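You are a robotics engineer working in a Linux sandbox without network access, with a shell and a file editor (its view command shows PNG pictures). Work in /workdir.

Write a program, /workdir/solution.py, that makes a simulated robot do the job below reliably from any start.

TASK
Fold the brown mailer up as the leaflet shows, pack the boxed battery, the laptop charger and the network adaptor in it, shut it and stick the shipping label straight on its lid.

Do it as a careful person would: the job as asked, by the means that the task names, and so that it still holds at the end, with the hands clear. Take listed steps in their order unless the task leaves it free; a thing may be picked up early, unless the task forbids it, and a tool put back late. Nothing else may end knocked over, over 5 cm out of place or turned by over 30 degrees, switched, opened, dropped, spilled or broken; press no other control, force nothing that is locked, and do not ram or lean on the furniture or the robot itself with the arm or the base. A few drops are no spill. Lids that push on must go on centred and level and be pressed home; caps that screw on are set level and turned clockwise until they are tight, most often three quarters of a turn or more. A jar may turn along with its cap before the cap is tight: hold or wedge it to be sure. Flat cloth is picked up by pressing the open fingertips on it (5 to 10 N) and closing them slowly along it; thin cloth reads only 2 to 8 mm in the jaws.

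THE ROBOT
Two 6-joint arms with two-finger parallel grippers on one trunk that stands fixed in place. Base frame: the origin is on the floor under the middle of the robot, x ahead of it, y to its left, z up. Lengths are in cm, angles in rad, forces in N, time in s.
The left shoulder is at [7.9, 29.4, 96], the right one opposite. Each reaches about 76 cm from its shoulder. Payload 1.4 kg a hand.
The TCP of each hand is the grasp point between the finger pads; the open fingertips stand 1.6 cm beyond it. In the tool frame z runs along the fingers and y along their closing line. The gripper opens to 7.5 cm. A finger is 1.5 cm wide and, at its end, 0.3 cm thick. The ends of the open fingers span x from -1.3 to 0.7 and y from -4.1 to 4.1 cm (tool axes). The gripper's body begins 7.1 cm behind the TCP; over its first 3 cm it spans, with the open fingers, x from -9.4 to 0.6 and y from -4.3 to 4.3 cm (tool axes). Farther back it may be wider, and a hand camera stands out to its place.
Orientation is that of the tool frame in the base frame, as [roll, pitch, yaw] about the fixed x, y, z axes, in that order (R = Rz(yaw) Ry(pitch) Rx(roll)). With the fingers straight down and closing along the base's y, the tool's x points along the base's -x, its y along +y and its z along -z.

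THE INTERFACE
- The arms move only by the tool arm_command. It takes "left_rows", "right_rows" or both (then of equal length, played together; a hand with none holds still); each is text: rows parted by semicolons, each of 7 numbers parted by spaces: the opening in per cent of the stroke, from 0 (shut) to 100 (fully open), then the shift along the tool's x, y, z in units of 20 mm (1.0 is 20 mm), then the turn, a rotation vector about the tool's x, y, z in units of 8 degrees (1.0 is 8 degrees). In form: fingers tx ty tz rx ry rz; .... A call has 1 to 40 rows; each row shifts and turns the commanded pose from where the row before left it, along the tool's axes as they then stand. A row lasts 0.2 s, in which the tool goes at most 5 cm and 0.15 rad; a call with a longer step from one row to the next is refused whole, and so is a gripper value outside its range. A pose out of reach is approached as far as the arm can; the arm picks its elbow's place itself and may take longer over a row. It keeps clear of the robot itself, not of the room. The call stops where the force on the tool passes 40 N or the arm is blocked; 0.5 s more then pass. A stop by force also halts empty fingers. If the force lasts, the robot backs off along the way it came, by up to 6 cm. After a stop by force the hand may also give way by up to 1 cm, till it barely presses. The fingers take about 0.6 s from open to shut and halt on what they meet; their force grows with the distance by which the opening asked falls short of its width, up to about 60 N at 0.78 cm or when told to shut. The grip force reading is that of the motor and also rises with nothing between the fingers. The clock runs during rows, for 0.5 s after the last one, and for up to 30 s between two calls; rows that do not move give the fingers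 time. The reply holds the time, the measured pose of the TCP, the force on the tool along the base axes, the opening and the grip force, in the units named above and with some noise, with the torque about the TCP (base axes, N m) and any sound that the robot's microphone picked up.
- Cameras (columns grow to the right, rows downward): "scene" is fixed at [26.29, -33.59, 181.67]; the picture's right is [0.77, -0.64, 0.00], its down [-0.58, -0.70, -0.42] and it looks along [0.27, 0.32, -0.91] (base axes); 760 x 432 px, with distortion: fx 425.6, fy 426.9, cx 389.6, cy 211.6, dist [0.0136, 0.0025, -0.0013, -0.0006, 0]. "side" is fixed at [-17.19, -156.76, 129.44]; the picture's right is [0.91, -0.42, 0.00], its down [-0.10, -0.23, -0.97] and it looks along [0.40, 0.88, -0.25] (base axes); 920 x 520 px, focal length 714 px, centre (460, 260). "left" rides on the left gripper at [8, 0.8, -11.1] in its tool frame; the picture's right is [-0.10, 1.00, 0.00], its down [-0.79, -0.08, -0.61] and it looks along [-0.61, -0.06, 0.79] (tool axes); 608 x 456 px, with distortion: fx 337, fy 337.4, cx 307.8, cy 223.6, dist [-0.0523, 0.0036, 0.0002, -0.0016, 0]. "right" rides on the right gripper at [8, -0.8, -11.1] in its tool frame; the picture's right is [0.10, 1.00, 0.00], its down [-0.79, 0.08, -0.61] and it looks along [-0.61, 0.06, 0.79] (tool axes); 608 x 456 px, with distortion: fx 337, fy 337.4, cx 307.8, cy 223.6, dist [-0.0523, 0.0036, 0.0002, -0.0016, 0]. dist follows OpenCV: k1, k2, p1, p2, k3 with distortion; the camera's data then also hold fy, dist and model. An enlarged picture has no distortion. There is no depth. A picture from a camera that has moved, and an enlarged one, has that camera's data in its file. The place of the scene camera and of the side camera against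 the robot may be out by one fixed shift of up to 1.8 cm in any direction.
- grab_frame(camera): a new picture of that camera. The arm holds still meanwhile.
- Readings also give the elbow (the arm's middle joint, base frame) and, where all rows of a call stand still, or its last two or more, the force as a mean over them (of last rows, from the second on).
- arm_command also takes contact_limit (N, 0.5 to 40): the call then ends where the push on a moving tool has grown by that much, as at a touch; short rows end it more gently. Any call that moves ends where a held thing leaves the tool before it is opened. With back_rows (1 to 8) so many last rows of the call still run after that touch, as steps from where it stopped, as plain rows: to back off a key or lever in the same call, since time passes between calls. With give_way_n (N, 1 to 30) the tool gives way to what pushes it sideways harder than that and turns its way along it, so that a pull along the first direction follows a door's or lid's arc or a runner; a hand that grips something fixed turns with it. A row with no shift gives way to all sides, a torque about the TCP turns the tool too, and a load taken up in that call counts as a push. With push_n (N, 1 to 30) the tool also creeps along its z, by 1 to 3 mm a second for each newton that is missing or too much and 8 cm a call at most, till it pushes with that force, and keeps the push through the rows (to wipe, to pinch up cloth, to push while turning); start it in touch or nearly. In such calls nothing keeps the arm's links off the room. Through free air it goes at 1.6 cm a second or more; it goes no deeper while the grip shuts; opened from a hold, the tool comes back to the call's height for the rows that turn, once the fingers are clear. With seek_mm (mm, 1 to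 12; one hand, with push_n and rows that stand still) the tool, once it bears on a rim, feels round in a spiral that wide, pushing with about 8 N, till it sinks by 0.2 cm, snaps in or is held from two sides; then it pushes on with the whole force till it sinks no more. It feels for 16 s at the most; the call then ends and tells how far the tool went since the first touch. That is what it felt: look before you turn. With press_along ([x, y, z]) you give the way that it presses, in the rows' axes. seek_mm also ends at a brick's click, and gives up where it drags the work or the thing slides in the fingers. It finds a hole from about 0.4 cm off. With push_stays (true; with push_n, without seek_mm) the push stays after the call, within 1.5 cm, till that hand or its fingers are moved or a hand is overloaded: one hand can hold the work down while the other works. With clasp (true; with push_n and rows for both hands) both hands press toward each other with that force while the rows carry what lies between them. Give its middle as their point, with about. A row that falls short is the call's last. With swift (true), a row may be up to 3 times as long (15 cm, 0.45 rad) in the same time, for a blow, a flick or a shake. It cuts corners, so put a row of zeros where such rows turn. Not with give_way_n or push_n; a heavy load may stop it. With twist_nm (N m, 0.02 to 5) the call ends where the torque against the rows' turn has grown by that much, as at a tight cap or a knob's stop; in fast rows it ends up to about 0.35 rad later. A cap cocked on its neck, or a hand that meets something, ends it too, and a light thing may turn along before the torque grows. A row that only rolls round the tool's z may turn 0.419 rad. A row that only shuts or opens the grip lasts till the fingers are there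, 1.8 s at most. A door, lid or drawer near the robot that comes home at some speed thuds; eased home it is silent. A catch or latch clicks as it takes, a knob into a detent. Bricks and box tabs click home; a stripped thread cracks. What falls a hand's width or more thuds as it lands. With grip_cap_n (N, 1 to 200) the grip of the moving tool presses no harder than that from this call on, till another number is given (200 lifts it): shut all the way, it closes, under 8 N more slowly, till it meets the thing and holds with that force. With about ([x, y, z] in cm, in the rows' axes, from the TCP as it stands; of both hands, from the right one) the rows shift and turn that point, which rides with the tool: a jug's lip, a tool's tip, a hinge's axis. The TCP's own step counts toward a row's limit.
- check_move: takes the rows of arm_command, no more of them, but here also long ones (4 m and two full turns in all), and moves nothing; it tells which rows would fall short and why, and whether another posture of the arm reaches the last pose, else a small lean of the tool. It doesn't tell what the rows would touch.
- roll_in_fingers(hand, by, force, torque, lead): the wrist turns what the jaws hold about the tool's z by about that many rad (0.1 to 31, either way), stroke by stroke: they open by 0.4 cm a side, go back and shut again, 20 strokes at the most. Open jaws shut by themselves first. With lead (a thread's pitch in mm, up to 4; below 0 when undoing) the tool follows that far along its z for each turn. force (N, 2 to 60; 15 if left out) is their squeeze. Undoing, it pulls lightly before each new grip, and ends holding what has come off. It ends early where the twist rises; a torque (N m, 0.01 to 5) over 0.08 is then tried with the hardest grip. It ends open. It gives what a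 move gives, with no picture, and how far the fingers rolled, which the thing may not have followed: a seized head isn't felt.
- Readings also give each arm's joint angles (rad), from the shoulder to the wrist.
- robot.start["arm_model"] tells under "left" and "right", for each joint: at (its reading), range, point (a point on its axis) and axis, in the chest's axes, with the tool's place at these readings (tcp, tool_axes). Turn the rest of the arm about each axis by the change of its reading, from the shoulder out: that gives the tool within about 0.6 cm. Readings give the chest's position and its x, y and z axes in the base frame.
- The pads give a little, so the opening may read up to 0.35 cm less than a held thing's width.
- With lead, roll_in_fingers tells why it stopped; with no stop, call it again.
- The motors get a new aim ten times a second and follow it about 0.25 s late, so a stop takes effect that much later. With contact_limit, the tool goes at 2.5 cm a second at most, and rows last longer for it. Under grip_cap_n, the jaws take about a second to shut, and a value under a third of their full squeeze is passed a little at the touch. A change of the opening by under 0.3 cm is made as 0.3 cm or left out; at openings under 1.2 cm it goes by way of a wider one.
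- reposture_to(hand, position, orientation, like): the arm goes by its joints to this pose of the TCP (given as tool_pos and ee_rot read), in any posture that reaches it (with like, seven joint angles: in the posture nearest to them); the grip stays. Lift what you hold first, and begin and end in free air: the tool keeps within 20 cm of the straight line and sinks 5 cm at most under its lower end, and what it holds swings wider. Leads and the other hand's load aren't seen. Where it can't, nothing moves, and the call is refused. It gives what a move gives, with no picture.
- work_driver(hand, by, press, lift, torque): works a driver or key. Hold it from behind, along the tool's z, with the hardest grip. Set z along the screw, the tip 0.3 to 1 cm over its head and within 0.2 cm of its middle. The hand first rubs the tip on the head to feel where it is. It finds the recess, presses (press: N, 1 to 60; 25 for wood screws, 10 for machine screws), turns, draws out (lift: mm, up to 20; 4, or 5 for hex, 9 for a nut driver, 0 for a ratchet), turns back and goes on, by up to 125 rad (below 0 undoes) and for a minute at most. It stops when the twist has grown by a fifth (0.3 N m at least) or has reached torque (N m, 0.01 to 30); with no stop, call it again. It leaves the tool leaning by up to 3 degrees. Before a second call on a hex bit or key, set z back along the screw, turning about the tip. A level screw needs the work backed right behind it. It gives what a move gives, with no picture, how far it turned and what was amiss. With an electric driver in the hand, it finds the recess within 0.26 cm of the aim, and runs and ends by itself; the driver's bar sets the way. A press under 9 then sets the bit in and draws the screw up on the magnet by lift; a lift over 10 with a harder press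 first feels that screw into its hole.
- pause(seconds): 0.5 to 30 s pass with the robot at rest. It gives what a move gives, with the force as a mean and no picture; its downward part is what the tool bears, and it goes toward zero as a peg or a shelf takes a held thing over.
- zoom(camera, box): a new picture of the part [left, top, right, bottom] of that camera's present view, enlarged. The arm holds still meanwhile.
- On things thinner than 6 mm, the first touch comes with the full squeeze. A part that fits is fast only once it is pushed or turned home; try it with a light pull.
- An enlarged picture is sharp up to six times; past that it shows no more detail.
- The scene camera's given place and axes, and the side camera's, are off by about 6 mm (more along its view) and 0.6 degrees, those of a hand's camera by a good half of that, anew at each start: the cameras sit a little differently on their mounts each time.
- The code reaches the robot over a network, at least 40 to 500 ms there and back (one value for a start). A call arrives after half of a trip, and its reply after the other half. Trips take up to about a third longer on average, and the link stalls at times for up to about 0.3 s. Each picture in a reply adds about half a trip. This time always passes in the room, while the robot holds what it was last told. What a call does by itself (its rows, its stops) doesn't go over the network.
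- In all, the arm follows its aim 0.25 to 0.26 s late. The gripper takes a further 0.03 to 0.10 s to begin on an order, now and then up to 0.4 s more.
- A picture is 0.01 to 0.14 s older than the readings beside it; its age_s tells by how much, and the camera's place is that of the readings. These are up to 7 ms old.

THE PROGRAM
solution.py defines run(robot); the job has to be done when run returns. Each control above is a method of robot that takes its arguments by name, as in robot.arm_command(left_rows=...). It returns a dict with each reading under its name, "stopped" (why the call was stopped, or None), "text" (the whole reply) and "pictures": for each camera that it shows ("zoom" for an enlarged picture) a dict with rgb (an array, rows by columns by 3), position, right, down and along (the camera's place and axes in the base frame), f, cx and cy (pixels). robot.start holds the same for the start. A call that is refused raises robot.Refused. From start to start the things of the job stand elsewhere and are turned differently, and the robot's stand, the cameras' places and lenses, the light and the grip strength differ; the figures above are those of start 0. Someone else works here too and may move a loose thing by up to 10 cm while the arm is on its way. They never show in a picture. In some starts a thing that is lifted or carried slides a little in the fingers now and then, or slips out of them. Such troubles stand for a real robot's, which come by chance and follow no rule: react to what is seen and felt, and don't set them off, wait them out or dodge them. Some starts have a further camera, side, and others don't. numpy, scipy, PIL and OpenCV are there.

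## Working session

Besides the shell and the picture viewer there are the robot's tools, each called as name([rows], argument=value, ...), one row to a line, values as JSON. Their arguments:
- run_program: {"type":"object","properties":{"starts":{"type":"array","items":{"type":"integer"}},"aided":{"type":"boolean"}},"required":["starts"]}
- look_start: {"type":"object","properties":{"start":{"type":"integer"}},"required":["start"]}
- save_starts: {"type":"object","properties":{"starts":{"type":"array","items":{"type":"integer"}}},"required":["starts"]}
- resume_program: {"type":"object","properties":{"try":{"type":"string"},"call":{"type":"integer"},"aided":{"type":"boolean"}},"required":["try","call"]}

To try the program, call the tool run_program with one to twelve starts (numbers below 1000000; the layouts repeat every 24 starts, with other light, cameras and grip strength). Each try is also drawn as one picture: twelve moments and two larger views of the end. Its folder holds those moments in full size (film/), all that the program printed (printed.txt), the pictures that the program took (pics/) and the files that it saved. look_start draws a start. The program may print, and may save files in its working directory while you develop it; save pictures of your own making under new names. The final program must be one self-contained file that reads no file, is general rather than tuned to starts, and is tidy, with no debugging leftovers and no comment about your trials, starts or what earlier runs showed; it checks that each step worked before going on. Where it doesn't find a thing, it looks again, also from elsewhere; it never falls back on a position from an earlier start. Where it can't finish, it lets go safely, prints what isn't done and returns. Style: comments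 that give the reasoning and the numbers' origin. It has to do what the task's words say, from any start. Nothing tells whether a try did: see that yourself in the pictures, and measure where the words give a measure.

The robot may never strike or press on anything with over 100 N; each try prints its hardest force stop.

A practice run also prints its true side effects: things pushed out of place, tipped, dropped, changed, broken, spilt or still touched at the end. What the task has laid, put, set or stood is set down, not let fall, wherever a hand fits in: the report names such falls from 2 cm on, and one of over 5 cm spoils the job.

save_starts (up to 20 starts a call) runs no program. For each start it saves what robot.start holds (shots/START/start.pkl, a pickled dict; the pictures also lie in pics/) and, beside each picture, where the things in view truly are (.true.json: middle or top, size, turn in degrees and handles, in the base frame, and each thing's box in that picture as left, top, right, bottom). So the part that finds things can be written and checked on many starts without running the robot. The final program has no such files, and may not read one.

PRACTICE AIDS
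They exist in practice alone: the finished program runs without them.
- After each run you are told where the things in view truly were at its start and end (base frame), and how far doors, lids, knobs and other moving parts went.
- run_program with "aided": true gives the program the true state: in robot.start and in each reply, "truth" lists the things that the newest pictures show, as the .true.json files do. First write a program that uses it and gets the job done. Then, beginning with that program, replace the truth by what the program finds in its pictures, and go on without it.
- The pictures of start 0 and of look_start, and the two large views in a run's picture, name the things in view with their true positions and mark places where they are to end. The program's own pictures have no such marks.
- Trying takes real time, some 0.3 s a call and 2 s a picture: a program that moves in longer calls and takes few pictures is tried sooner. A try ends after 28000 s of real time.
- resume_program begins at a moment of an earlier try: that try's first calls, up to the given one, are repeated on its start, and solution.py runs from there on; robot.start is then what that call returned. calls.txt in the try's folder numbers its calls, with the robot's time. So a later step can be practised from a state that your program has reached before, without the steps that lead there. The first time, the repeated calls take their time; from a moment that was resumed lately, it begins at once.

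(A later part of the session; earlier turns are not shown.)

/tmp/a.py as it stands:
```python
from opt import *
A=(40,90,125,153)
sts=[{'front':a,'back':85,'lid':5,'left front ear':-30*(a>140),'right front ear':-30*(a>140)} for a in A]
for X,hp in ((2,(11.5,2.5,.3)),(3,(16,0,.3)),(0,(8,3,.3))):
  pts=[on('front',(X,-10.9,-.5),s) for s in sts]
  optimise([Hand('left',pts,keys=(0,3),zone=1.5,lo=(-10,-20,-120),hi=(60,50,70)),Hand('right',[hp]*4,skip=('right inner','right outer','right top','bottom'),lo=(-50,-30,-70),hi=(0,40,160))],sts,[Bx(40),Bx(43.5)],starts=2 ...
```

```bash
cd /workdir; cat src/56_place.py src/80_label.py exp/a.py exp/dbg.py exp/trk.py
```

```text
# ---------------------------------------------------------------------------
# Making room: before each step the mailer is brought to a place where the
# hands can do that step, and the items are moved out of their way
# ---------------------------------------------------------------------------
PIVOT = pose(p=(0, 3, 0))  # the blank needs the least room when it turns about this point
NOTCH = np.array([11.9, 12.45, 0.1])  # between a back ear and a wing, where the gap just takes the shut fingertips
NOTCH_MOUTH = np.array([15.5, 12.6, 0.1])


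def low_rim(angles):
    rim = rim_of(mailer_parts(pose(), angles))[::2]
    return rim[rim[:, 2] < 9]


def work_balls(B, needs):
    """The arms at the poses that a step needs (pairs of a side and a pose), and their room to the joints' ends."""
    solved = [(side, *solve_arm(side, B @ mirror(side, T))) for side, T in needs]
    return (np.vstack([arm_balls(side, q, hand_balls(side, 20)) for side, q, _ in solved]),
            15 * min(room for _, _, room in solved))


def best_place(cell, needs):
    """The place with the best margins for a step, and what it is worth."""
    floor, planes, rim = Floor(cell, cell.fixtures()), planes_of(cell.fixtures()), low_rim(cell.angles)

    def worth(B):
        # The front crease has to lie on the table. A finger that starts just off the table would catch on its edge.
        margin = min(floor.gap(apply(B, rim)), floor.inside(apply(B, [(-10, -4.9, 0), (10, -4.9, 0)])) + 1.5)
        if cell.angles["front"] < 10:
            margin = min(margin, abs(floor.inside(apply(B, (0, -12.9, 0)))) + 0.6)
        if margin > 0:
            balls, room = work_balls(B, needs)
            margin = min(margin, room, gap_to_trunk(balls) + 1.5, gaps(balls, planes).min())
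        return min(margin, 3) - 0.02 * np.linalg.norm((level(B) - (41, 0, -math.pi / 2)) * (1, 1, 20))

    here = worth(cell.B)
    if here > 2:
        return cell.B, here
    places = [flat_pose(x, y, rad(yaw), TABLE_Z) for x in np.arange(36, 46, 1.5) for y in np.arange(-10, 18, 2.5)
              for yaw in range(-110, -64, 7)]
    best = max(places, key=worth)
    return (cell.B, here) if here > worth(best) - 0.7 else (best, worth(best))


def notches(B, signs, point=NOTCH):
    return {side: apply(B, point * (sign, 1, 1)) for side, sign in zip(SIDES, signs)}


def slide_path(cell, goal):
    """Closely spaced poses that take the mailer to the goal, past the feeder and the leaflet."""
    floor, rim, flat = Floor(cell, cell.fixtures()), low_rim(cell.angles), cell.angles["front"] < 20
    start, end = level(cell.B @ PIVOT), level(goal @ PIVOT)

    def pose_at(node):
        return flat_pose(*node, TABLE_Z) @ inv(PIVOT)

    def margin(node):
        B = pose_at(node)
        least = min(floor.gap(apply(B, rim)), floor.inside(apply(B, (0, 6 * flat, 0))) - 2)
        if not flat:
            return least
        tips = np.array(list(notches(B, (1, -1)).values()))
        reach = cdist(tips[:, :2], [s[:2] for s in SHOULDER.values()])
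        return min(least, floor.inside(tips) - 0.5, floor.gap(tips) - 3,
                   66 - min(reach.diagonal().max(), reach[::-1].diagonal().max()))

    def line(a, b):
        return np.linspace(a, b, math.ceil(np.linalg.norm((b - a)[:2]) / 1.4 + abs(b - a)[2] / 0.09) + 1)[1:]

    turn = wrap(end[2] - start[2])
    for wanted, turn in itertools.product((2.5, 1.2, 0.4), (turn, turn - math.copysign(2 * math.pi, turn))):
        end[2] = start[2] + turn
        tight = [margin(start), margin(end)]

        def free(node):
            return margin(node) > min(wanted, *(g - 0.6 + 0.1 * np.linalg.norm((node - e) * (1, 1, 15))
                                                for g, e in zip(tight, (start, end))))

        spots = [np.array([x, y, start[2] + turn * t]) for x in range(36, 57, 4) for y in range(-12, 13, 4)
                 for t in np.linspace(0, 1, 2 + int(abs(turn) / 0.7))]
        route = cheapest_route([start, end] + list(filter(free, spots)), (1, 1, 15), lambda a, b: all(map(free, line(a, b))))
        if route:
            return [cell.B] + [pose_at(node) for a, b in zip(route, route[1:]) for node in line(a, b)]
    raise Trouble("there is no room to slide the mailer")


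def slide_blank(cell, path):
    """The fingertips of both hands stand in the blank's two notches and take it along, as far as they can reach."""
    best = ((1, 0), None)
    for signs in ((1, -1), (-1, 1)):
        ways = {side: [] for side in SIDES}
        for side, turn in itertools.product(SIDES, (0, 45, -45, 90, -90)):
            rate = cell.rater(side, 0, ["mailer"])
            poses = [reaching(side, notches(B, signs, point)[side], turn)
                     for B, point in [(path[0], NOTCH_MOUTH)] + [(B, NOTCH) for B in path]]
            ways[side].append((poses, [rate([T]) for T in poses],
                               [arm_balls(side, solve_arm(side, T)[0], hand_balls(side, 0))[::2] for T in poses]))
        for left, right in itertools.product(*ways.values()):
            apart = [gap_between(a, b) - 3 for a, b in zip(left[2], right[2])]
            margins = np.minimum.accumulate(np.min([left[1], right[1], apart], 0))
            count = int((margins > 0.8).sum())
            if (count - 1, margins[count - 1]) > best[0]:
                best = ((count - 1, margins[count - 1]), dict(zip(SIDES, (left[0][:count], right[0][:count]))))
    (count, _), poses = best
    if poses is None:
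        raise Trouble("the hands can't reach the blank")
    note("slide", count, len(path), best[0][1])
    for side in SIDES:
        cell.go(side, shifted(poses[side][0], UP * 4), 0)
    if cell.look_down(corners_of(mailer_parts(cell.B, {}))).agreement(mailer_parts(cell.B, {}), "card", 0.7)[1] > 0.5:
        # They bear lightly on the table, or they might ride over the card.
        cell.arms.move_both(lambda s: [shifted(poses[s][0], UP)] + [(T, -2.5 * UP) for T in poses[s][:2]], 5)
        cell.arms.move_both(lambda s: [(T, -2.5 * UP) for T in poses[s][1:] + poses[s][-1:] * 2], 8)
        cell.B = path[count - 1]
        say(Hand(cell, "right"), "slid")
        outward = {s: unit((poses[s][-1] - poses[OTHER[s]][-1])[:3, 3] * (1, 1, 0)) for s in SIDES}
        cell.arms.move_both(lambda s: [shifted(poses[s][-1], outward[s] * 1.5 + UP * d) for d in (0.3, 5)], 6)
    for side in SIDES:
        cell.go_home(side)


def slide_by_wall(cell, path, side):
    hand = Hand(cell, side)
    pinch(hand)
    held = on_front_wall(88)
    cell.arms.move(side, [B @ mirror(side, shifted(held, UP * 0.2)) for B in path + path[-1:] * 2], 8)
    cell.B = path[-1]
    hand.move([(held, -15 * UP)])


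def make_room(cell, needs, holder=None):
    for _ in range(12):
        goal, worth = best_place(cell, needs)
        note("place", pp(cell.B), "->", pp(goal), "%.1f" % worth)
        path = [goal] if goal is cell.B else slide_path(cell, goal)
        balls = work_balls(goal, needs)[0]
        swept = [(slab, B @ T) for B in path for slab, T in mailer_parts(pose(), cell.angles) if T[2, 3] < 9]
        busy = Floor(cell, swept, balls[balls[:, 2] - balls[:, 3] < TABLE_Z + 3.5])
        in_the_way = [name for name, T in cell.items.items() if busy.gap(rim_of(item_parts(name, T))) < 1.2]
        try:
            if in_the_way:
                unpinch(cell)
                # The ends of the blank and the hands that fold them will need this much.
                wanted = Floor(cell, [(block(68, 32, 1), goal), (block(40, 30, 1), goal @ pose(p=Y * 15))])
                name = max(in_the_way, key=lambda name: len(pick_options(cell, name, cell.items[name])) > 0)
                note("aside", name, pp(cell.items[name]))
                put_aside(cell, name, busy, wanted)
                locate(cell, name)
                continue
            if goal is cell.B:
                return
            if cell.angles["front"] < 20:
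                slide_blank(cell, path)
            else:
                slide_by_wall(cell, path, cell.pinching or holder or "left")
        except Trouble as trouble:
            note("again", trouble)
            cell.back_off()
            for name in set(ITEM_SIZES) - set(cell.packed):
                locate(cell, name)
        inspect(cell, [])
    raise Trouble("could not make room for the hands")


# ---------------------------------------------------------------------------
# Leaflet step 10: the label
# ---------------------------------------------------------------------------
PEEL_EDGE = -1.27  # in the label's frame; the label juts out by 2.5 cm
LABEL_PLACE = pose(p=(1.5, 0, 7.45))  # on the lid, as the leaflet draws it


def on_label(pitch, x, skew):
    """The pads at the label's free strip, which they bend up by the pitch; they may be skewed in their own plane."""
    bent = about(np.array([0, PEEL_EDGE, 0]), -X * rad(pitch))
    return bent @ about(np.array([x, PEEL_EDGE - 1.5, 0]), UP * rad(skew)) @ tool((x, PEEL_EDGE - 0.8, 0), (0, 90, 90))


def take_label(cell):
    arms = cell.arms
    view = cell.look_down(square_round(cell.label, 14))
    L = find_label(view, cell.label[:2, 3], 5)
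    L = cell.label = cell.label if L is None else L
    rate = cell.rater("right", 36, ["label"])

    def worth(skew):
        return min(2, rate([L @ on_label(30, 0, skew + d) @ pose(p=-UP * 2) for d in (-10, 20)])) - 0.02 * abs(skew)

    skew = max(range(-40, 11, 5), key=worth)
    cell.go("right", L @ on_label(30, 0, skew) @ pose(p=(2, 0, -7)), 36)
    seen = find_label(cell.look_from("right"), L[:2, 3], 2)
    note("label", skew, "%.1f" % worth(skew), perr(L, true_pose_of("label")), seen is not None and perr(seen, true_pose_of("label")))
    L = L if seen is None else seen
    for x in (0.7, 0.4, 0.1, -0.2, -0.5, -0.8):
        first = L @ on_label(30, x, skew + TWIST[0])
        arms.move("right", [first @ pose(p=-UP * 1.5), first], 5)
        push = arms.settle("right")
        arms.set_opening("right", 0, 5, grip_cap_n=200)
        for twist in TWIST[1:]:
            arms.move("right", [(L @ on_label(30, x, skew + twist), push + UP * 3)] * 2, 5)
            tip = apply(inv(L) @ arms.at("right"), TIP)
            note("  twist", x, twist, tip, arms.width("right"))
            if tip[2] > 1.5:
                arms.move("right", [shifted(L @ on_label(30, x, skew), L[:3, :3] @ (0, -2, 7))], 6)
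                return x, skew
        arms.move("right", [L @ on_label(30, x, skew)] * 3, opening=36)
    raise Trouble("the label does not come off")


TWIST = (-10, 0, 10, 20)


def stick_label(cell, x, skew, place):
    arms = cell.arms
    cell.go("right", shifted(place @ on_label(30, x, skew), UP * 6), speed=12, margin=6)
    arms.move("right", [shifted(place @ on_label(30, x, skew), UP * 1.5)], 5)
    push = arms.settle("right")
    arms.move("right", [(shifted(place @ on_label(pitch, x, skew), UP * 0.3), push) for pitch in (30, 40, 50, 58)], 4)
    T = place @ on_label(58, x, skew)
    arms.move("right", [(T, push), (T, -7 * UP)], 3)
    arms.wait(2)
    off = shifted(T, T[:3, 1] * np.sign(T[2, 1]) * 0.4)
    arms.move("right", [T, (off, None, 14), off, off])
    arms.move("right", [off @ pose(p=-UP * 5)], 3)


def press_label(cell, place):
    for x, y in itertools.product((0, -2.5, 2.5), (2.5, 0, -2.6)):
        T = place @ tool((x, y, 0), (-15, 10, 45))
        cell.arms.move("right", [shifted(T, UP * 2), T, (T, -9 * UP), (T, -9 * UP), T, shifted(T, UP * 2)], 8, 0)
L_,R_=(lambda c:Hand(c,'left')),(lambda c:Hand(c,'right'))
def d_take(c):
    c.grip=take_label(c); v=c.look_from('right'); t=TR['shipping label']; H=c.arms.at('right')
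    log('  held',c.grip,apply(inv(H)@DEV['G'],t['centre']),t['tilt'],'dyaw %.1f'%(t['yaw']-math.degrees(yaw_of(c.label))))
    pickle.dump(dict(view=dump(c,v,'right'),at=H,t=t,gauge=DEV['G'],L=c.label),open('label_%04d.pkl'%c.robot.n,'wb'))
def d_stick(c):
    P=c.B@LABEL_PLACE; stick_label(c,*c.grip,P); press_label(c,P); c.go_home('right'); inspect(c,['lid']); t=TR['shipping label']
    log('  label',apply(inv(true_box())@DEV['G'],t['centre']),'%.1f'%(t['yaw']-TR['brown mailer']['yaw']),t['tilt'],np.array(t['foot_top_z'])-74)
STEPS=[('cal',d_cal),('place',place_blank),('walls',fold_walls),('ears1',lambda c:fold_ears(c,L_(c))),('ears2',lambda c:fold_ears(c,R_(c))),
 ('up1',lambda c:raise_end(c,R_(c))),('up2',lambda c:raise_end(c,L_(c))),('roll1',lambda c:roll_end(c,L_(c))),('roll2',lambda c:roll_end(c,R_(c))),
 ('bend',open_wide),('pack1',lambda c:pack(c,'battery')),('pack2',lambda c:pack(c,'charger')),('pack3',lambda c:pack(c,'adaptor')),('close',close_up),('take',d_take),('stick',d_stick)]
def run(robot):
    DEV['hands']=2
    c=steps_run(robot,STEPS)
    if not hasattr(c,'grip'):
        try: c.back_off(); d_take(c)
        except Exception as e: log('FAIL take',repr(e) if isinstance(e,Trouble) else traceback.format_exc()[-500:])
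import pickle,base64,builtins,time,traceback,zlib
np.set_printoptions(precision=1,suppress=True,linewidth=220)
def log(*a):
    with open('log.txt','a') as f: builtins.print(*a,file=f)
def print(*a): builtins.print(*a); log('PRINT',*a)
RESUME={}
TR={}; TRN={}
NAMES={'battery':'boxed battery','charger':'laptop charger','adaptor':'network adaptor','label':'shipping label'}
LONG={n:{'front':'front wall','back':'back wall','flap':'tuck flap'}.get(n,n.replace('outer','outer wall').replace('inner','inner wall').replace(' top',' wall top').replace('wing','lid wing')) for n in CREASES}
class Counting:
    def __init__(s,robot): s._r=robot; s.n=0; s.start=robot.start; s.Refused=robot.Refused; s.pics=0; s.note(robot.start)
    def note(s,r):
        for t in r.get('truth',()):
            n=t['name'].replace('brown mailer ',''); TR[n]=t; TRN[n]=s.n
    def __getattr__(s,name):
        f=getattr(s._r,name)
        def g(**k):
            r=f(**k); s.n+=1; s.note(r); s.pics+=name in('zoom','grab_frame'); s.last=r
            m=re.search('heard[^\n]*',r['text'])
            if m: log('   ',s.n,m.group(0)[:40])
            if r.get('stopped') and 'left the tool' not in r['stopped']: log('   STOP',s.n,r['stopped'][:110])
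            m=re.search('[^\n]*short[^\n]*',r['text'])
            if m: log('   SHORT',s.n,m.group(0)[:160])
            return r
        return g
DEV={'G':np.eye(4)}
def true_pose_of(n,z=74.):
    t=TR[NAMES.get(n,n)]; return DEV['G']@flat_pose(*t['centre'][:2],rad(t['yaw']),z)
def true_box(): return true_pose_of('brown mailer')
def true_angles():
    A={n:TR[LONG[n]]['now'] for n in CREASES if LONG[n] in TR}; Bt=inv(DEV['G'])@true_box()
    for w,sg in (('front',-1),('back',1)):
        best=TRN.get(LONG[w],-1)
        for sd,k in (('left',-1),('right',1)):
            n='%s %s ear'%(sd,w)
            if TRN.get(n,-1)>best and TRN[n]==TRN['brown mailer']:
                best=TRN[n]; a=np.array(TR[n]['axis'])@Bt[:3,:3]*(-k)*sg; A[w]=math.degrees(math.atan2(a[2],a[1]*sg))
        if w=='back' and TRN.get('lid',-1)>best and TRN['lid']==TRN['brown mailer']:
            p=apply(inv(Bt),TR['lid']['pivot']); A[w]=math.degrees(math.atan2(p[2]-.15,p[1]-4.9))
    return A
def perr(T,U,m=360):
    d=inv(U)@T; return '%.1f %.1f %.1f'%(d[0,3],d[1,3],(math.degrees(yaw_of(d))+m/2)%m-m/2)
def pp(T): return '%.1f %.1f %.0f'%(T[0,3],T[1,3],math.degrees(yaw_of(T)))
def short(n): return ''.join(w[0] for w in n.split())+('l' if n=='flap' else '')
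def angs(A): return ' '.join('%s%.0f'%(short(n),v) for n,v in A.items() if abs(v)>2)
def felt(arms,side):
    q=solve_arm(side,arms.reading(side))[0]; tq=(solve_arm(side,arms.cmd[side])[0]-q)*STIFFNESS; w=1/np.array([.3,.3,.3,.07,.07,.07])
    return np.linalg.lstsq(jacobian(side,q)[:3].T*w[:,None],tq*w,rcond=None)[0]
def say(hand,tag='',tip=TIP):
    c,side=hand.cell,hand.side; a=c.arms; Rb=c.B[:3,:3]*((1,1,1) if side=='right' else (-1,1,1)); A=true_angles() if TR else {}
    if TR and DEV.get('peek',0): c.robot.grab_frame(camera='scene'); A=true_angles()
    log('   ',tag,side[0],apply(hand.at,tip),'lag',hand.lag(tip),'F',(felt(a,side)@Rb).round(),'w%.2f'%a.width(side),*(['|',perr(true_box(),c.B),TR['brown mailer']['tilt'] or '',angs(A)] if TR and DEV.get('peek',0) else []))
def note(*a): log('  ',*a)
def signature(r): return (round(r['clock'],1),)+tuple(np.round(r['left_tool_pos'],1))
def save_state(c,done):
    d={k:v for k,v in c.__dict__.items() if k not in('robot','arms','overhead','rng')}; a={k:v for k,v in c.arms.__dict__.items() if k not in('robot','reply')}
    a['cal']={s:k.x for s,k in a['cal'].items()}; d['leaflet']=[(s.outline,T) for s,T in c.leaflet]
    o={k:getattr(c.overhead,k) for k in('T','f','c','size')}
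    pickle.dump(dict(cell=d,arms=a,over=o,done=done,n=c.robot.n,TR=TR,TRN=TRN,DEV=DEV,pos=c.arms.reply['left_tool_pos']+c.arms.reply['right_tool_pos']),open('state_%s.pkl'%done,'wb'))
def steps_run(robot,steps):
    robot=Counting(robot); first=0; names=[n for n,_ in steps]
    pos=np.array(robot.start.get('left_tool_pos',[0]*3)+robot.start.get('right_tool_pos',[0]*3))
    sts=[pickle.loads(zlib.decompress(base64.b64decode(b))) for b in RESUME.values()] if robot.start.get('clock',1)>0.5 else []
    if sts:
        st=min(sts,key=lambda s:np.abs(pos-s['pos']).sum()); c=Cell.__new__(Cell); c.__dict__.update(st['cell']); c.robot=robot; [c.__dict__.setdefault(k,v) for k,v in dict(packed=[],pinching=None,holding=None).items()]; c.rng=np.random.default_rng(0)
        c.leaflet=[(Slab(o,30),T) for o,T in c.leaflet]; c.overhead=View.__new__(View); c.overhead.__dict__.update(st['over'])
        a=c.arms=Arms.__new__(Arms); a.__dict__.update(st['arms']); a.robot=robot; a.reply=robot.start; a.cal={s:Calibration(s,x) for s,x in a.cal.items()}
        robot.n=st['n']; TR.update(st['TR']); TRN.update(st['TRN']); DEV.update(st['DEV']); first=names.index(st['done'])+1
    else: c=Cell(robot)
    DEV['t0']=time.process_time()
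    for n,f in steps[first:]:
        try: f(c)
        except Exception as e:
            log('FAIL',n,repr(e) if isinstance(e,Trouble) else traceback.format_exc()[-700:]); break
        c.arms.wait(.5); save_state(c,n)
        log('==',n,'n%d t%.0f p%d cpu%.0f'%(robot.n,c.arms.reply['clock'],robot.pics,time.process_time()-DEV['t0']),pp(c.B),angs(true_angles()) if TR else '')
    return c
def d_cal(c):
    look_round(c); e=calibrate(c); log('  cal max',round(max(np.median(x) for x in e),2),len(e))
    if TR:
        DEV['G']=c.B@inv(true_box()); log('  gauge',perr(c.B,inv(DEV['G'])@c.B))
    v=c.look_down(); find_table(c,v); L=find_label(c.look_down(square_round(c.label,14)),c.label[:2,3],5); c.label=c.label if L is None else L
    for n in ITEM_SIZES: locate(c,n)
    if TR: log('  edge %.1f'%c.table[0],*['%s %s;'%(n[0],perr(T,true_pose_of(n),180)) for n,T in c.items.items()],perr(c.label,true_pose_of('label')))
def watch(cell, side, eye, target):
    gap, best = cell.clearance(side, 0), (1.5, None)
    eye, target = apply(cell.B, [np.multiply(eye, (1 if side == "right" else -1, 1, 1)), target])
    for roll in np.radians(np.arange(0, 360, 20)):
        R = frame(target - eye, UP) @ rot(UP * roll) @ rot(Y * rad(22))
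        T = pose(R, eye - R @ (8, 0, -11.1))
        q, room = solve_arm(side, T)
        worth = min(15 * room, gap(q) - 2, 4) + 0.3 * abs(math.cos(roll))
        if room > 0.1 and worth > best[0]: best = (worth, T)
    if best[1] is None: return None
    cell.go(side, best[1], 0, margin=3, speed=25)
    return cell.look_from(side)
def free_hands(cell): return [s for s in SIDES if not cell.arms.push[s].any() and cell.pinching!=s and cell.holding!=s]
def dump(cell,v,cam):
    p=cell.robot.last['pictures']; p=dict(p.get('zoom') or p[cam]); p['rgb']=cv2.imencode('.png',p['rgb'])[1]
    return dict(cam=cam,pic=p,T=v.T,clear=np.packbits(v.clear>0))
def inspect(cell, creases):
    for s in free_hands(cell): cell.go_home(s)
    v=cell.look_down(square_round(cell.B@pose(p=(0,5,4)),29)); out=[dump(cell,v,'scene')]
    if DEV.get('hands',1) and creases:
        for s in free_hands(cell):
            for eye in ((36,-6,24),(17,-17,33))[:DEV.get('hands',1)]:
                v=watch(cell,s,eye,(0,3,7))
                if v is not None: out.append(dump(cell,v,s))
            cell.go_home(s)
    B,A=true_box(),true_angles()
    pickle.dump(dict(views=out,B0=cell.B,A0=dict(cell.angles),creases=list(creases),B=B,A=A,age={n:cell.robot.n-TRN.get(LONG[n],0) for n in CREASES},pinching=cell.pinching,packed=list(cell.packed),tilt=TR['brown mailer']['tilt']),open('ins_%04d.pkl'%cell.robot.n,'wb'))
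    log('  see',perr(B,cell.B),TR['brown mailer']['tilt'] or '',' '.join('%s%.0f'%(short(n),A.get(n,-99)) for n in CREASES if n in creases or abs(A.get(n,0)-cell.angles[n])>6))
    cell.B=B; cell.angles.update({n:A[n] for n in A if cell.robot.n-TRN.get(LONG[n],0)<14 or n in('front','back')})
def item_in_box(name):
    t=TR[NAMES[name]]; return '%s %s y%.0f t%.0f'%(name,apply(inv(true_box())@DEV['G'],t['centre']),(t['yaw']-TR['brown mailer']['yaw']+90)%180-90,t['tilt'])
def check_load(cell,name,side,G):
    v=cell.look_from(side); t=TR[NAMES[name]]; d=apply(inv(cell.arms.at(side)@inv(G))@DEV['G'],t['centre'])-UP*ITEM_SIZES[name][2]/2
    log('  load',d,t['tilt']); pickle.dump(dict(view=dump(cell,v,side),name=name,side=side,G=G,at=cell.arms.at(side),t=t,gauge=DEV['G'],B=cell.B,A=cell.angles),open('load_%04d.pkl'%cell.robot.n,'wb'))
def check_packed(cell,name,side):
    v=cell.look_from(side); log('  packed',item_in_box(name)); pickle.dump(dict(view=dump(cell,v,side),name=name,side=side,t=TR[NAMES[name]],gauge=DEV['G'],B=cell.B,A=cell.angles),open('packed_%04d.pkl'%cell.robot.n,'wb'))
```

```bash
cd /workdir; cat src/60_fold.py
```

```text
# ---------------------------------------------------------------------------
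# Leaflet step 2: the front and back walls
# ---------------------------------------------------------------------------
HOLD_BACK_WALL = tool((2, 8, 0.3), (-35, 10, 10))
HOLD_MIDDLE = tool((1, 0, 0.3), (-11, 3, 17))
HOLD_END = tool((7, 0.5, 0.3), (-35, 8, 80))
HOLD_INNER_WALL = tool((20.5, 0, 0.3), (-40, 0, 90))
FRONT_LEANS = {0: (-16, 35, 90), 90: (-22, 40, 90)}
FRONT_UP = Fold("front", "front", (5, -10.5, -0.5), FRONT_LEANS, 26)
FRONT_OVER = Fold("front", "front", (-4, -10.9, -0.5), FRONT_LEANS, 24)
# The back wall is raised by the flap's edge, with the side of a finger 2.8 cm above its tip.
BACK_UP = Fold("back", "flap", (8.7, 24.5, -0.9), {12: (-42, 34, -15), 60: (-62, 22, -15), 100: (-55, 5, -15)},
               28, tip=np.array([0.3, 0, -1.2]))


def at_front_edge(angle, radius=17.02):
    """An open finger's pad against the front edge, which swings about the back crease."""
    return one_finger((4, 4.9 - radius * math.cos(rad(angle)), radius * math.sin(rad(angle)) + 0.05), (0, 8, 90), 40, -Y)


def crack(hand):
    """No finger gets under flat card, but a rubber pad pressed against its edge lifts it by friction.
    That bends the back crease, after which the front edge stays clear of the table."""
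    def push(angle):
        return rot(-X * rad(angle)) @ (0, 6, 2)

    before = at_front_edge(0, 17.9)
    for _ in range(3):
        hand.go(shifted(before, UP * 3), 40, margin=1.5)
        hand.move([before, (before, -2.5 * UP), (at_front_edge(0), (0, 7, -2.5))], 3)
        say(hand, "edge")
        hand.move([(at_front_edge(a), push(a)) for a in range(3, 46, 3)], 8)
        say(hand, "45")
        # If the edge has slipped off the pad, nothing stands against the push.
        held = np.linalg.norm(hand.lag()) < 1.5
        hand.move([at_front_edge(45), at_front_edge(25, 19), at_front_edge(12, 20)], 8)
        if held:
            return


def raise_front(cell, hand, count):
    holder = hand.other
    holder.press(HOLD_BACK_WALL, 20)
    crack(hand)
    before = tool((5, -13.8, 0.5), FRONT_LEANS[0])
    hand.move([shifted(before, UP * 2.5), before], 8, 0)
    hand.move([shifted(before, Y * 3.2)], 4)
    holder.draw_off(UP * 4)
    holder.move([shifted(HOLD_MIDDLE, UP * 5), shifted(HOLD_MIDDLE, UP * 1.5)])
    holder.move([HOLD_MIDDLE, (HOLD_MIDDLE, -20 * UP)], 4)
    say(hand, "under")
    hand.move(FRONT_UP.sweep((5, 0.5), (30, 1.2), (60, 1)), 5)
    FRONT_UP.lead(hand, 60, 90, ([0], [1]))
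    say(hand, "apex")
    hand.move(FRONT_UP.sweep((90, 1), (35, 0)), 10)
    cell.angles.update(front=45, back=12)
    hand.leave((2, -3, 3))
    holder.draw_off(UP * 3)
    holder.press(HOLD_END, 20, above=3)


def raise_back(cell, hand, count):
    hand.other.press(HOLD_END, 20, above=3) if hand.other.aim[2, 3] > 6 else None
    first = BACK_UP.pose(9)
    hand.go(shifted(first, (4, 0, 3)), 0)
    hand.move([shifted(first, X * 4), first], 5)
    hand.move(BACK_UP.sweep((9, 0), (30, 1), (70, 1)), 11)
    say(hand, "apex", BACK_UP.tip)
    hand.move(BACK_UP.sweep((70, 1), (33, 0)))
    cell.angles["back"] = 36
    hand.leave(X * 7)
    hand.other.draw_off((3, 0, 3))
    hand.other.press(HOLD_INNER_WALL, 25, 100, 3)


def behind_lid(back, lid, panel, point, lean, moment, drag=0.0):
    F = panel_frames({"back": back, "lid": lid})[panel]
    return tool(apply(F, (*point, -0.5)), lean), (F[:3, 2] - drag * F[:3, 1]) * moment / (point[1] - 4.9)


# Past upright the lid would take the bend in place of the back crease, so the finger slides down to the wall.
BACK_OVER = [behind_lid(*row) for row in (
    (104, 10, "flap", (6.5, 23.5), (-42, -8, -15), 30), (112, 8, "lid", (6, 19.5), (-37, -12, -15), 30, 0.4),
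    (122, 4, "lid", (5, 15), (-33, -12, -15), 30, 0.4), (131, 0, "back", (3, 11.6), (-28, -12, -15), 30, 0.4),
    (138, 0, "back", (3, 11.4), (-28, -8, -15), 50), (144, 0, "back", (3, 11.4), (-28, -4, -15), 90))]
BACK_EASED = [behind_lid(*row) for row in (
    (130, 0, "back", (3, 11.4), (-28, -8, -15), 20), (112, 0, "lid", (5, 15), (-33, -12, -15), 10),
    (95, 0, "flap", (6.5, 23.5), (-42, -8, -15), 3), (70, 0, "flap", (8, 23.5), (-55, 0, -15), 0))]


def get_behind_lid(cell, hand):
    """Come in from the side, behind the leaning lid; gives the angle at which the finger then stands."""
    angle = min(cell.angles["back"] + cell.angles["lid"] * 0.6 - 10, 70)
    hand.go(shifted(BACK_UP.pose(angle), X * 7), 0)
    hand.move([BACK_UP.pose(angle)], 10)
    return angle


def hold_inner_wall(holder):
    if np.linalg.norm(holder.aim - HOLD_INNER_WALL) > 3:
        holder.press(HOLD_INNER_WALL, 25, 100)


def overbend_back(cell, hand, count):
    hold_inner_wall(hand.other)
    angle = get_behind_lid(cell, hand)
    hand.move(BACK_UP.sweep((angle, 0), (90, 1), (105, 1)))
    hand.move(BACK_OVER, 8)
    cell.arms.wait(4)  # a crease goes on yielding for some seconds
    say(hand, "apex")
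    hand.move(BACK_EASED, 12)
    cell.angles.update(back=80, lid=2)
    hand.leave(X * 10)


def overbend_front(cell, hand, count):
    hold_inner_wall(hand.other)
    angle = max(cell.angles["front"] - 25, 10)
    hand.go(shifted(FRONT_OVER.pose(angle), (0, -2.5, 1)), 0, margin=1.5)
    hand.move(FRONT_OVER.sweep((angle, 0), (90, 1), (133, 1.3)), 12)
    hand.move(FRONT_OVER.sweep((133, 1.3), (143, 3.3)), 8)
    cell.arms.wait(4)
    say(hand, "apex")
    hand.move(FRONT_OVER.sweep((143, 2), (70, 0)))
    cell.angles["front"] = 82
    hand.leave((0, -2, 5))


def wall_needs(side):
    return ([(side, T) for T in (at_front_edge(0, 17.9), FRONT_UP.pose(0), shifted(BACK_UP.pose(9), X * 4),
                                 BACK_UP.pose(35), FRONT_OVER.pose(20), BACK_OVER[-1][0])]
            + [(OTHER[side], T) for T in (HOLD_BACK_WALL, HOLD_END, HOLD_INNER_WALL)])


def place_blank(cell):
    side = max(SIDES, key=lambda s: best_place(cell, wall_needs(s))[1])
    make_room(cell, wall_needs(side))
    cell.worker = side


def fold_walls(cell):
    hand = Hand(cell, cell.worker)
    fold_until(cell, "raise the front wall", dict(front=28, back=4), [], lambda n: raise_front(cell, hand, n))
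    fold_until(cell, "raise the back wall", dict(back=24), ["lid"], lambda n: raise_back(cell, hand, n))
    fold_until(cell, "set the back wall", dict(back=66, lid=-20), ["flap"], lambda n: overbend_back(cell, hand, n))
    fold_until(cell, "set the front wall", dict(front=70), [], lambda n: overbend_front(cell, hand, n))
    hand.other.leave(UP * 4)


# ---------------------------------------------------------------------------
# Leaflet steps 3 to 5: ears, outer walls, inner walls. One hand holds the
# mailer by its front wall, which also keeps that wall upright.
# ---------------------------------------------------------------------------
def on_front_wall(angle):
    return tool(on_panel("front", (6, -9.1, 0), {"front": angle}), rot(X * rad(90 - angle)) @ axes(-20, 0, 90))


def pinch(hand, force=15):
    cell = hand.cell
    if cell.pinching == hand.side:
        return
    unpinch(cell)
    T = on_front_wall(cell.angles["front"])
    hand.go(shifted(T, (1, -0.5, 6)), 55, margin=1.5)
    hand.move([T], 10)
    hand.set_opening(0, 4, grip_cap_n=200)
    cell.pinching = hand.side
    if not 0.1 < cell.arms.width(hand.side) < 0.5:
        raise Trouble("the front wall is not between the fingers")
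    hand.move([(on_front_wall(88), -force * UP)])
    cell.angles["front"] = 88


def unpinch(cell):
    if cell.pinching:
        hand, cell.pinching = Hand(cell, cell.pinching), None
        hand.move([hand.aim])
        hand.set_opening(45)
        hand.leave((1, -0.5, 6))
        inspect(cell, ["front"])


def ear_fold(wall, angles):
    y, lean = (-6.8, (-58, 15, -10)) if wall == "front" else (6.8, (-55, 35, -30))
    return Fold("right %s ear" % wall, "right %s ear" % wall, (13.1, y, -0.6), {0: lean}, 9,
                {name: angles[name] for name in ("front", "back")})


def fold_ear(cell, hand, wall, count):
    pinch(hand.other)
    name = hand.own(wall + " ear")
    fold, first = ear_fold(wall, cell.angles), min(cell.angles[name] - 25, 45)
    hand.go(shifted(fold.pose(first), (3, 0, 1)), 0, margin=1.5)
    hand.move(fold.sweep((first, 0), (first + 45, 1), (90, 1)), 6)
    # The back wall is not held, and leans back under the push.
    fold.rest["back"] = min(fold.rest["back"], 70)
    hand.move(fold.sweep((90, 1), (138, 1 + 0.5 * count)), 6)
    cell.arms.wait(3)
    say(hand, "apex")
    hand.move(fold.sweep((138, 1), (65, 0)), 10)
    cell.angles[name] = 78
    hand.draw_off((6, 0, 3))


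def fold_ears(cell, hand):
    least = {hand.own(wall + " ear"): 60 for wall in ("front", "back")}

    def attempt(count):
        for wall in ("front", "back"):
            if cell.angles[hand.own(wall + " ear")] < 60:
                fold_ear(cell, hand, wall, count)
        cell.go_home(hand.side)

    make_room(cell, end_needs(hand.side), hand.other.side)
    fold_until(cell, "fold in the %s ears" % hand.side, least, ["back"], attempt)


def behind_end_wall(outer, roll, y, lean=(-52, 20, -8), force=0.0, opening=0):
    """The outer finger on the outside of the inner wall, near its end; roll is the bend of the two top creases."""
    F = panel_frames({"right outer": outer, "right top": roll / 2, "right inner": roll / 2})["right inner"]
    point = apply(F, (np.interp(roll, (10, 60), (23.3, 22.6)), y, -0.5))
    point[2] = max(point[2], 0.5)
    return one_finger(point, lean, opening, X), F[:3, 2] * force, opening


def raise_end_wall(cell, hand, count):
    """The holding hand lifts the whole mailer a little, so that a finger gets under the flat wall."""
    holder, under = hand.other, behind_end_wall(0, 0, -2)[0]
    pinch(holder)
    hand.go(shifted(under, (4, 0, 3)), 0, margin=1.5)
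    hand.move([shifted(under, X * 4)], 8)
    held = holder.aim
    holder.move([held, shifted(held, UP * (3.8 + count))], 6)
    hand.move([under], 10)
    holder.move([held, (held, -15 * UP)], 5)
    say(hand, "under")
    hand.move([behind_end_wall(a, 0, -2, force=1.3) for a in range(5, 96, 10)], 8)
    cell.arms.wait(2)
    say(hand, "apex")
    hand.move([behind_end_wall(a, 0, -2) for a in range(85, 24, -10)])
    cell.angles[hand.own("outer")] = 36
    hand.leave((4, 0, 1))


def straighten_back(cell, hand, count):
    pinch(hand.other)
    angle = get_behind_lid(cell, hand)
    hand.move(BACK_UP.sweep((angle, 0), (96 + 8 * count, 0.6)))
    say(hand, "apex", BACK_UP.tip)
    hand.move(BACK_UP.sweep((96, 0.5), (72, 0)))
    cell.angles["back"] = 80
    hand.leave(X * 10)


def astride_end_wall(angle, reach, push=(0, 0, 0), opening=None, tx=0):
    """One finger outside the upright outer wall, the other on the inner wall, which hangs from its top
    at an angle below level, at some reach from there."""
    x, _, z = np.array([9.63, 0, 7.45]) + rot(-Y * rad(angle)) @ (-reach, 0, 0.15)
    opening = opening or (10.47 - x) / STROKE
    return one_finger((x, 2.5, z), (tx, 40, 0), opening, -X), push, opening


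def roll_end_wall(cell, hand, count):
    pinch(hand.other)
    first = max(cell.angles[hand.own("outer")] - 18, 8)
    start = behind_end_wall(first, 0, 0.8, (-52, 28, -8))[0]
    hand.go(shifted(start, (4, 0, 0.5)), 0, margin=1.5)
    hand.move([start] + [behind_end_wall(a, 0, 0.8, (-52, 28, -8)) for a in np.linspace(first, max(first, 40), 4)]
              + [behind_end_wall(a, 5, 0.8, (-52, 23.5 + a / 10, -8), 1.3) for a in range(55, 96, 10)], 10)
    # The fingers open as they roll the inner wall over, so that one of them stays outside the outer wall.
    hand.move([behind_end_wall(90, roll, np.interp(roll, (10, 90), (0.8, 2)),
                               between(roll, (10, 90), [(-52, 33, -8), (-20, 38, 0)]), 2.5, min(100, (roll - 10) * 2.5))
               for roll in range(10, 101, 10)], 6)
    hand.move([astride_end_wall(*row) for row in (
        (15, 4.5, (0, 0, -3), 80, -10), (25, 4.4, (-1, 0, -4), 67), (45, 4.6, (-2, 0, -4)),
        (58, 5, (-2, 0, -3)), (70, 5, (-1, 0, -2)), (80, 4.9), (90, 4.9))], 3)
    hand.set_opening(0, 4)
    shut = cell.arms.width(hand.side)
    say(hand, "shut")
    # The tab drops into its slot once the wall's top is pressed down (by the palm) and the walls are squeezed.
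    T = astride_end_wall(90, 5.2)[0]
    hand.move([T] * 3, opening=22)
    cell.arms.clicked, snug = False, (shut + 0.06) / STROKE
    for force, opening in ((5, 22), (5, snug), (28, snug), (28, 22), (28, shut / STROKE), (28, 22), (32, snug), (32, snug - 2)):
        hand.move([(T, wrench(T, -force * UP, np.array([0.3, 0, -7.0])))] * 2, opening=opening)
        if cell.arms.clicked:
            break
    say(hand, "locked %s" % force)
    hand.set_opening(22)
    hand.move([T])
    hand.set_opening(40, 2)
    cell.angles.update({hand.own(part): 90 for part in ("outer", "top", "inner", "front ear", "back ear")}, back=87)
    hand.leave(T[:3, 2] * -9)


def end_needs(side):
    return [(OTHER[side], on_front_wall(88))] + [(side, T) for T in (
        shifted(ear_fold("front", UPRIGHT).pose(-25), (3, 0, 1)), shifted(ear_fold("back", UPRIGHT).pose(-25), (3, 0, 1)),
        shifted(behind_end_wall(0, 0, -2)[0], X * 4), shifted(behind_end_wall(15, 0, 0.8, (-52, 28, -8))[0], X * 4),
        astride_end_wall(90, 5)[0])]


def raise_end(cell, hand):
    make_room(cell, end_needs(hand.side), hand.other.side)
    fold_until(cell, "raise the %s wall" % hand.side, {hand.own("outer"): 18}, ["back"], lambda n: raise_end_wall(cell, hand, n))


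def roll_end(cell, hand):
    make_room(cell, end_needs(hand.side), hand.other.side)
    if cell.angles["back"] < 76:
        fold_until(cell, "straighten the back wall", dict(back=72), ["lid"], lambda n: straighten_back(cell, hand, n))
    fold_until(cell, "lock the %s wall" % hand.side, {hand.own("outer"): 84, hand.own("inner"): 70},
               [hand.own("top"), "back"], lambda n: roll_end_wall(cell, hand, n))
```

```bash
cd /workdir; cat src/53_items.py src/65_pack.py
```

```text
# ---------------------------------------------------------------------------
# Handling the battery, the charger and the adaptor
# ---------------------------------------------------------------------------
GRIP_FORCE = 20  # enough for their weight, and gentle on the battery's carton
# The hand's camera sees the whole of an item from here (given in the frame of the grasp).
OVER_GRASP = pose(p=(4, 0, -12))


class Floor:
    """How far each point of the table lies from some parts and balls, seen from above."""

    def __init__(self, cell, parts, balls=()):
        self.table, free = cell.table, np.ones((280, 280), np.uint8)
        for slab, T in parts:
            cv2.fillConvexPoly(free, cv2.convexHull(self.pixels(apply(T, slab.corners))), 0)
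        for ball in balls:
            cv2.circle(free, self.pixels(ball).tolist(), math.ceil(2 * ball[3]), 0, -1)
        self.map = cv2.distanceTransform(free, cv2.DIST_L2, 5) / 2

    @staticmethod
    def pixels(points):
        return np.int32(np.clip(np.round((points[..., :2] + (0, 70)) * 2), 0, 279))

    def gap(self, points):
        u, v = self.pixels(points).T
        return float(self.map[v, u].min())

    def inside(self, points):
        """How far points lie from the table's edge."""
        x0, x1, y0, y1 = self.table
        return min((points[..., :2] - (x0, y0)).min(), ((x1, y1) - points[..., :2]).min())


def rim_of(parts):
    return np.vstack([apply(T, slab.rim) for slab, T in parts])


def other_items(cell, name):
    return [part for other, T in cell.items.items() if other != name for part in item_parts(other, T)]


def same_way_round(T, like):
    return T if T[:3, 0] @ like[:3, 0] > 0 else T @ flat_pose(0, 0, math.pi)


def locate(cell, name):
    """Look for an item where it was, and else all over the table."""
    if name in cell.items:
        last = cell.items.pop(name)
        view = cell.look_down(square_round(last, 22))
        mask_known(cell, view)
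        T = find_item(view, name, last[:2, 3], 13)
        if T is not None:
            cell.items[name] = same_way_round(T, last)
            return
    if cell.pinching:
        unpinch(cell)
    look_for(cell, lambda: name in cell.items, lambda view: survey(cell, view, [name]))
    if name not in cell.items:
        raise Trouble("the %s is nowhere to be seen" % name)


def grasps(name):
    """Across the item's middle, with the fingertips 0.7 cm above its underside; a slight lean is best."""
    return [(flat_pose(0, 0, turn) @ tool((0, 0, 0.7), (-lean, 0, 90)), abs(lean - 15) * 0.02)
            for lean in range(-10, 41, 10) for turn in (0, math.pi)]


def wide_enough(name):
    return min(100, (ITEM_SIZES[name][1] + 2.4) / STROKE)


def pick_options(cell, name, T):
    """(margin, side, grasp) for the ways in which an item that lies at T can be picked up."""
    options = []
    for side in SIDES:
        rate = cell.rater(side, wide_enough(name), [name])
        for G, cost in grasps(name):
            margin = rate([T @ G, shifted(T @ G, UP * 3), T @ G @ OVER_GRASP])
            if margin > 0.6:
                options.append((min(margin, 2.5) - cost, side, G))
    return sorted(options, key=lambda option: -option[0])


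def reaching(side, point, turn):
    """Shut fingertips at a point, leaning away from the shoulder only as far as the reach asks for."""
    out = (point - SHOULDER[side]) * (1, 1, 0)
    sine = np.clip((np.linalg.norm(out) - 47) / 25.6, 0.15, 0.9)
    return tool(point, frame(unit(out) * sine - UP * math.sqrt(1 - sine ** 2), -out) @ rot(UP * rad(turn)))


def nudge(cell, name):
    """Push an item that can't be grasped where it lies a little way toward a place where it can."""
    T, (length, width, _) = cell.items[name], ITEM_SIZES[name]
    floor, best = Floor(cell, cell.fixtures() + mailer_parts(cell.B, cell.angles)), (0.3, None)
    for heading in np.radians(np.arange(0, 360, 30)):
        way = rot(UP * heading) @ X
        behind = 1 / max(abs(way[0]) / length * 2, abs(way[1]) / width * 2)
        after = T @ pose(p=way * 6)
        rim = rim_of(item_parts(name, after))
        if floor.inside(rim) < 2 or floor.gap(rim) < 1:
            continue
        points = apply(T, [UP * 0.6 - way * (behind + 2.5), UP * 0.6 + way * (6 - behind)])
        nearer = min(np.linalg.norm((T[:3, 3] - s)[:2]) for s in SHOULDER.values()) \
            - min(np.linalg.norm((after[:3, 3] - s)[:2]) for s in SHOULDER.values())
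        worth = 0.1 * nearer + max([option[0] for option in pick_options(cell, name, after)], default=0)
        for side, turn in itertools.product(SIDES, (0, 90, -90)):
            poses = [reaching(side, point, turn) for point in points]
            margin = cell.rater(side, 0, [name])([shifted(poses[0], UP * 4), *poses])
            if margin > 0.5 and min(margin, 1.5) + worth > best[0]:
                best = (min(margin, 1.5) + worth, side, poses)
    if best[1] is None:
        raise Trouble("the %s is out of reach" % name)
    _, side, (start, end) = best
    cell.go(side, shifted(start, UP * 4), 0)
    cell.arms.move(side, [start, end, end, blend(end, start, 0.4), shifted(blend(end, start, 0.4), UP * 4)], 5)
    cell.go_home(side)


def pick_up(cell, name, side, G):
    """Grasp and lift an item, after a last look from close by."""
    arms, last = cell.arms, cell.items[name]
    cell.go(side, last @ G @ OVER_GRASP, wide_enough(name))
    T = find_item(cell.look_from(side), name, last[:2, 3], 4)
    if T is None or np.linalg.norm(same_way_round(T, last) - last) > 2.5:
        raise Trouble("the %s is not where it was" % name)
    cell.items[name] = same_way_round(T, last)
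    T = cell.items[name] @ G
    arms.move(side, [T @ pose(p=-UP * 3)], 10)
    push = arms.settle(side)
    arms.move(side, [(T, push)], 6)
    arms.set_opening(side, 0, 7, grip_cap_n=GRIP_FORCE)
    say(Hand(cell, side), "grip " + name)
    if min(abs(arms.width(side) + 0.15 - size) for size in ITEM_SIZES[name][1:]) > 0.5:
        raise Trouble("the %s is not between the fingers" % name)
    cell.holding = side
    del cell.items[name]
    arms.move(side, [shifted(T, UP * 2.8)], 6, carrying=True)


def as_load(name, G):
    return placed(inv(G), np.column_stack([rim_of(item_parts(name, pose()))[::2],
                                           np.full(len(ITEM_SLABS[name].rim[::2]), ITEM_SIZES[name][2] / 2)]))


def let_go(cell, side, opening):
    cell.holding = None
    cell.arms.set_opening(side, opening)
    cell.arms.move(side, [shifted(cell.arms.aim[side], UP * 9)], 7)


def put_aside(cell, name, busy, wanted):
    """Move an item to a handy place off the busy floor and, if that can be, off the floor that will be wanted."""
    T, options = cell.items[name], pick_options(cell, name, cell.items[name])
    if not options:
        return nudge(cell, name)
    taken = Floor(cell, cell.fixtures() + other_items(cell, name))
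    spots = []
    for x, y, yaw in itertools.product(range(24, 62, 3), range(-57, 58, 3), np.radians((0, 45, 90, 135))):
        spot = flat_pose(x, y, yaw, TABLE_Z)
        rim = rim_of(item_parts(name, spot))
        room = min(busy.gap(rim), taken.gap(rim) - 1.5, busy.inside(rim))
        if room > 2:
            spots.append((min(room, 4) + min(wanted.gap(rim), 2) - 0.05 * np.linalg.norm(spot - T), spot))
    for _, spot in sorted(spots, key=lambda spot: -spot[0])[:150]:
        # It has to be easy to pick up again.
        if max([option[0] for option in pick_options(cell, name, spot)], default=0) < 1.8:
            continue
        for (_, side, G), goal in itertools.product(options[:8], (spot, spot @ flat_pose(0, 0, math.pi))):
            if cell.rater(side, wide_enough(name), [name])([goal @ G, shifted(goal @ G, UP * 9)]) > 1:
                pick_up(cell, name, side, G)
                cell.go(side, shifted(goal @ G, UP * 2.8), margin=1.8, speed=14, load=as_load(name, G))
                cell.arms.move(side, [goal @ G] * 2, 5, carrying=True)
                let_go(cell, side, wide_enough(name))
                cell.items[name] = goal
                return cell.go_home(side)
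    raise Trouble("there is no place for the %s" % name)


# ---------------------------------------------------------------------------
# Packing
# ---------------------------------------------------------------------------
UPRIGHT = {"front": 89, "back": 89}
LID_BACK = Fold("lid", "lid", (7, 20.2, 0.55), {0: (-46, 52, 63)}, -24, UPRIGHT)
# Where each item is let go in the mailer's frame (x, y, z, turn): the battery fills the bottom, and the charger
# and the adaptor lie side by side on it. Beside the battery the fingers touch the walls before it is quite down.
BERTHS = {"battery": (0, 0, 0.8, 0), "charger": (-2.6, 0.2, 2.1, 0), "adaptor": (5.3, 0.2, 2.1, 90)}


def lean_lid_back(cell, hand, count):
    pinch(hand.other)
    first = LID_BACK.pose(cell.angles["lid"] + 15)
    hand.go(shifted(first, (5, -5, 2)), 0)
    hand.move([first])
    hand.move(LID_BACK.sweep((cell.angles["lid"] + 15, 0), (cell.angles["lid"], 0), (-30, 1), (-48 - 8 * count, 1.2)), 8)
    cell.arms.wait(3)
    say(hand, "apex")
    hand.move(LID_BACK.sweep((-48, 1), (-5, 0)), 12)
    cell.angles["lid"] = -20
    hand.leave((5, -6, 2))


def open_wide(cell):
    """The upright lid would be in the way of a hand that reaches into the box."""
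    hand = Hand(cell, "right")
    make_room(cell, [("left", on_front_wall(88)), ("right", LID_BACK.pose(-48)), ("right", LID_BACK.pose(15))]
              + [(side, tool((0, 0, 2), (-15, 0, 90))) for side in SIDES], "left")
    fold_until(cell, "open the lid", lambda: cell.angles["lid"] < -11, ["lid", "back"], lambda n: lean_lid_back(cell, hand, n))
    unpinch(cell)


def berth(cell, name, turn=0):
    x, y, z, yaw = BERTHS[name]
    return cell.B @ flat_pose(x, y, rad(yaw + turn), z)


def put_in(cell, name):
    arms, best = cell.arms, (-9, None)
    for (worth, side, G), turn in itertools.product(pick_options(cell, name, cell.items[name]), (0, 180)):
        T = berth(cell, name, turn) @ G
        # Inside the box the fingers have no room to spare, so the pose is rated from higher up.
        margin = min(cell.rater(side, ITEM_SIZES[name][1] / STROKE, [name])([shifted(T, UP * 3), shifted(T, UP * 9)]) + 1,
                     15 * solve_arm(side, T)[1])
        if margin > 1.1 and min(margin, 2) + worth > best[0]:
            best = (min(margin, 2) + worth, side, G, T)
    if best[1] is None:
        box = Floor(cell, [(block(46, 36, 1), cell.B)])
        return put_aside(cell, name, box, box)
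    _, side, G, T = best
    pick_up(cell, name, side, G)
    # The lid leans back, so the way in is straight down from just above the walls.
    above = shifted(T, UP * (9.8 - BERTHS[name][2]) - cell.B[:3, 1] * 0.5)
    cell.go(side, above, margin=1.5, speed=14, load=as_load(name, G))
    push = arms.settle(side, carrying=True) * (1, 1, 0)
    say(Hand(cell, side), "over")
    check_load(cell, name, side, G)
    arms.move(side, [(shifted(T, UP * 6), push), (T, push), (T, push)], 4, carrying=True)
    say(Hand(cell, side), "down")
    if arms.lag(side)[2] < -1.2:
        arms.move(side, [above], 5, carrying=True)
        raise Trouble("the %s did not go in" % name)
    let_go(cell, side, (ITEM_SIZES[name][1] + (0.35 if name == "battery" else 0.6)) / STROKE)
    cell.packed.append(name)
    check_packed(cell, name, side)
    cell.go_home(side)


def pack(cell, name):
    def attempt(count):
        locate(cell, name)
        put_in(cell, name)

    until(cell, "pack the " + name, lambda: name in cell.packed, attempt, lambda: inspect(cell, []), 8)
```

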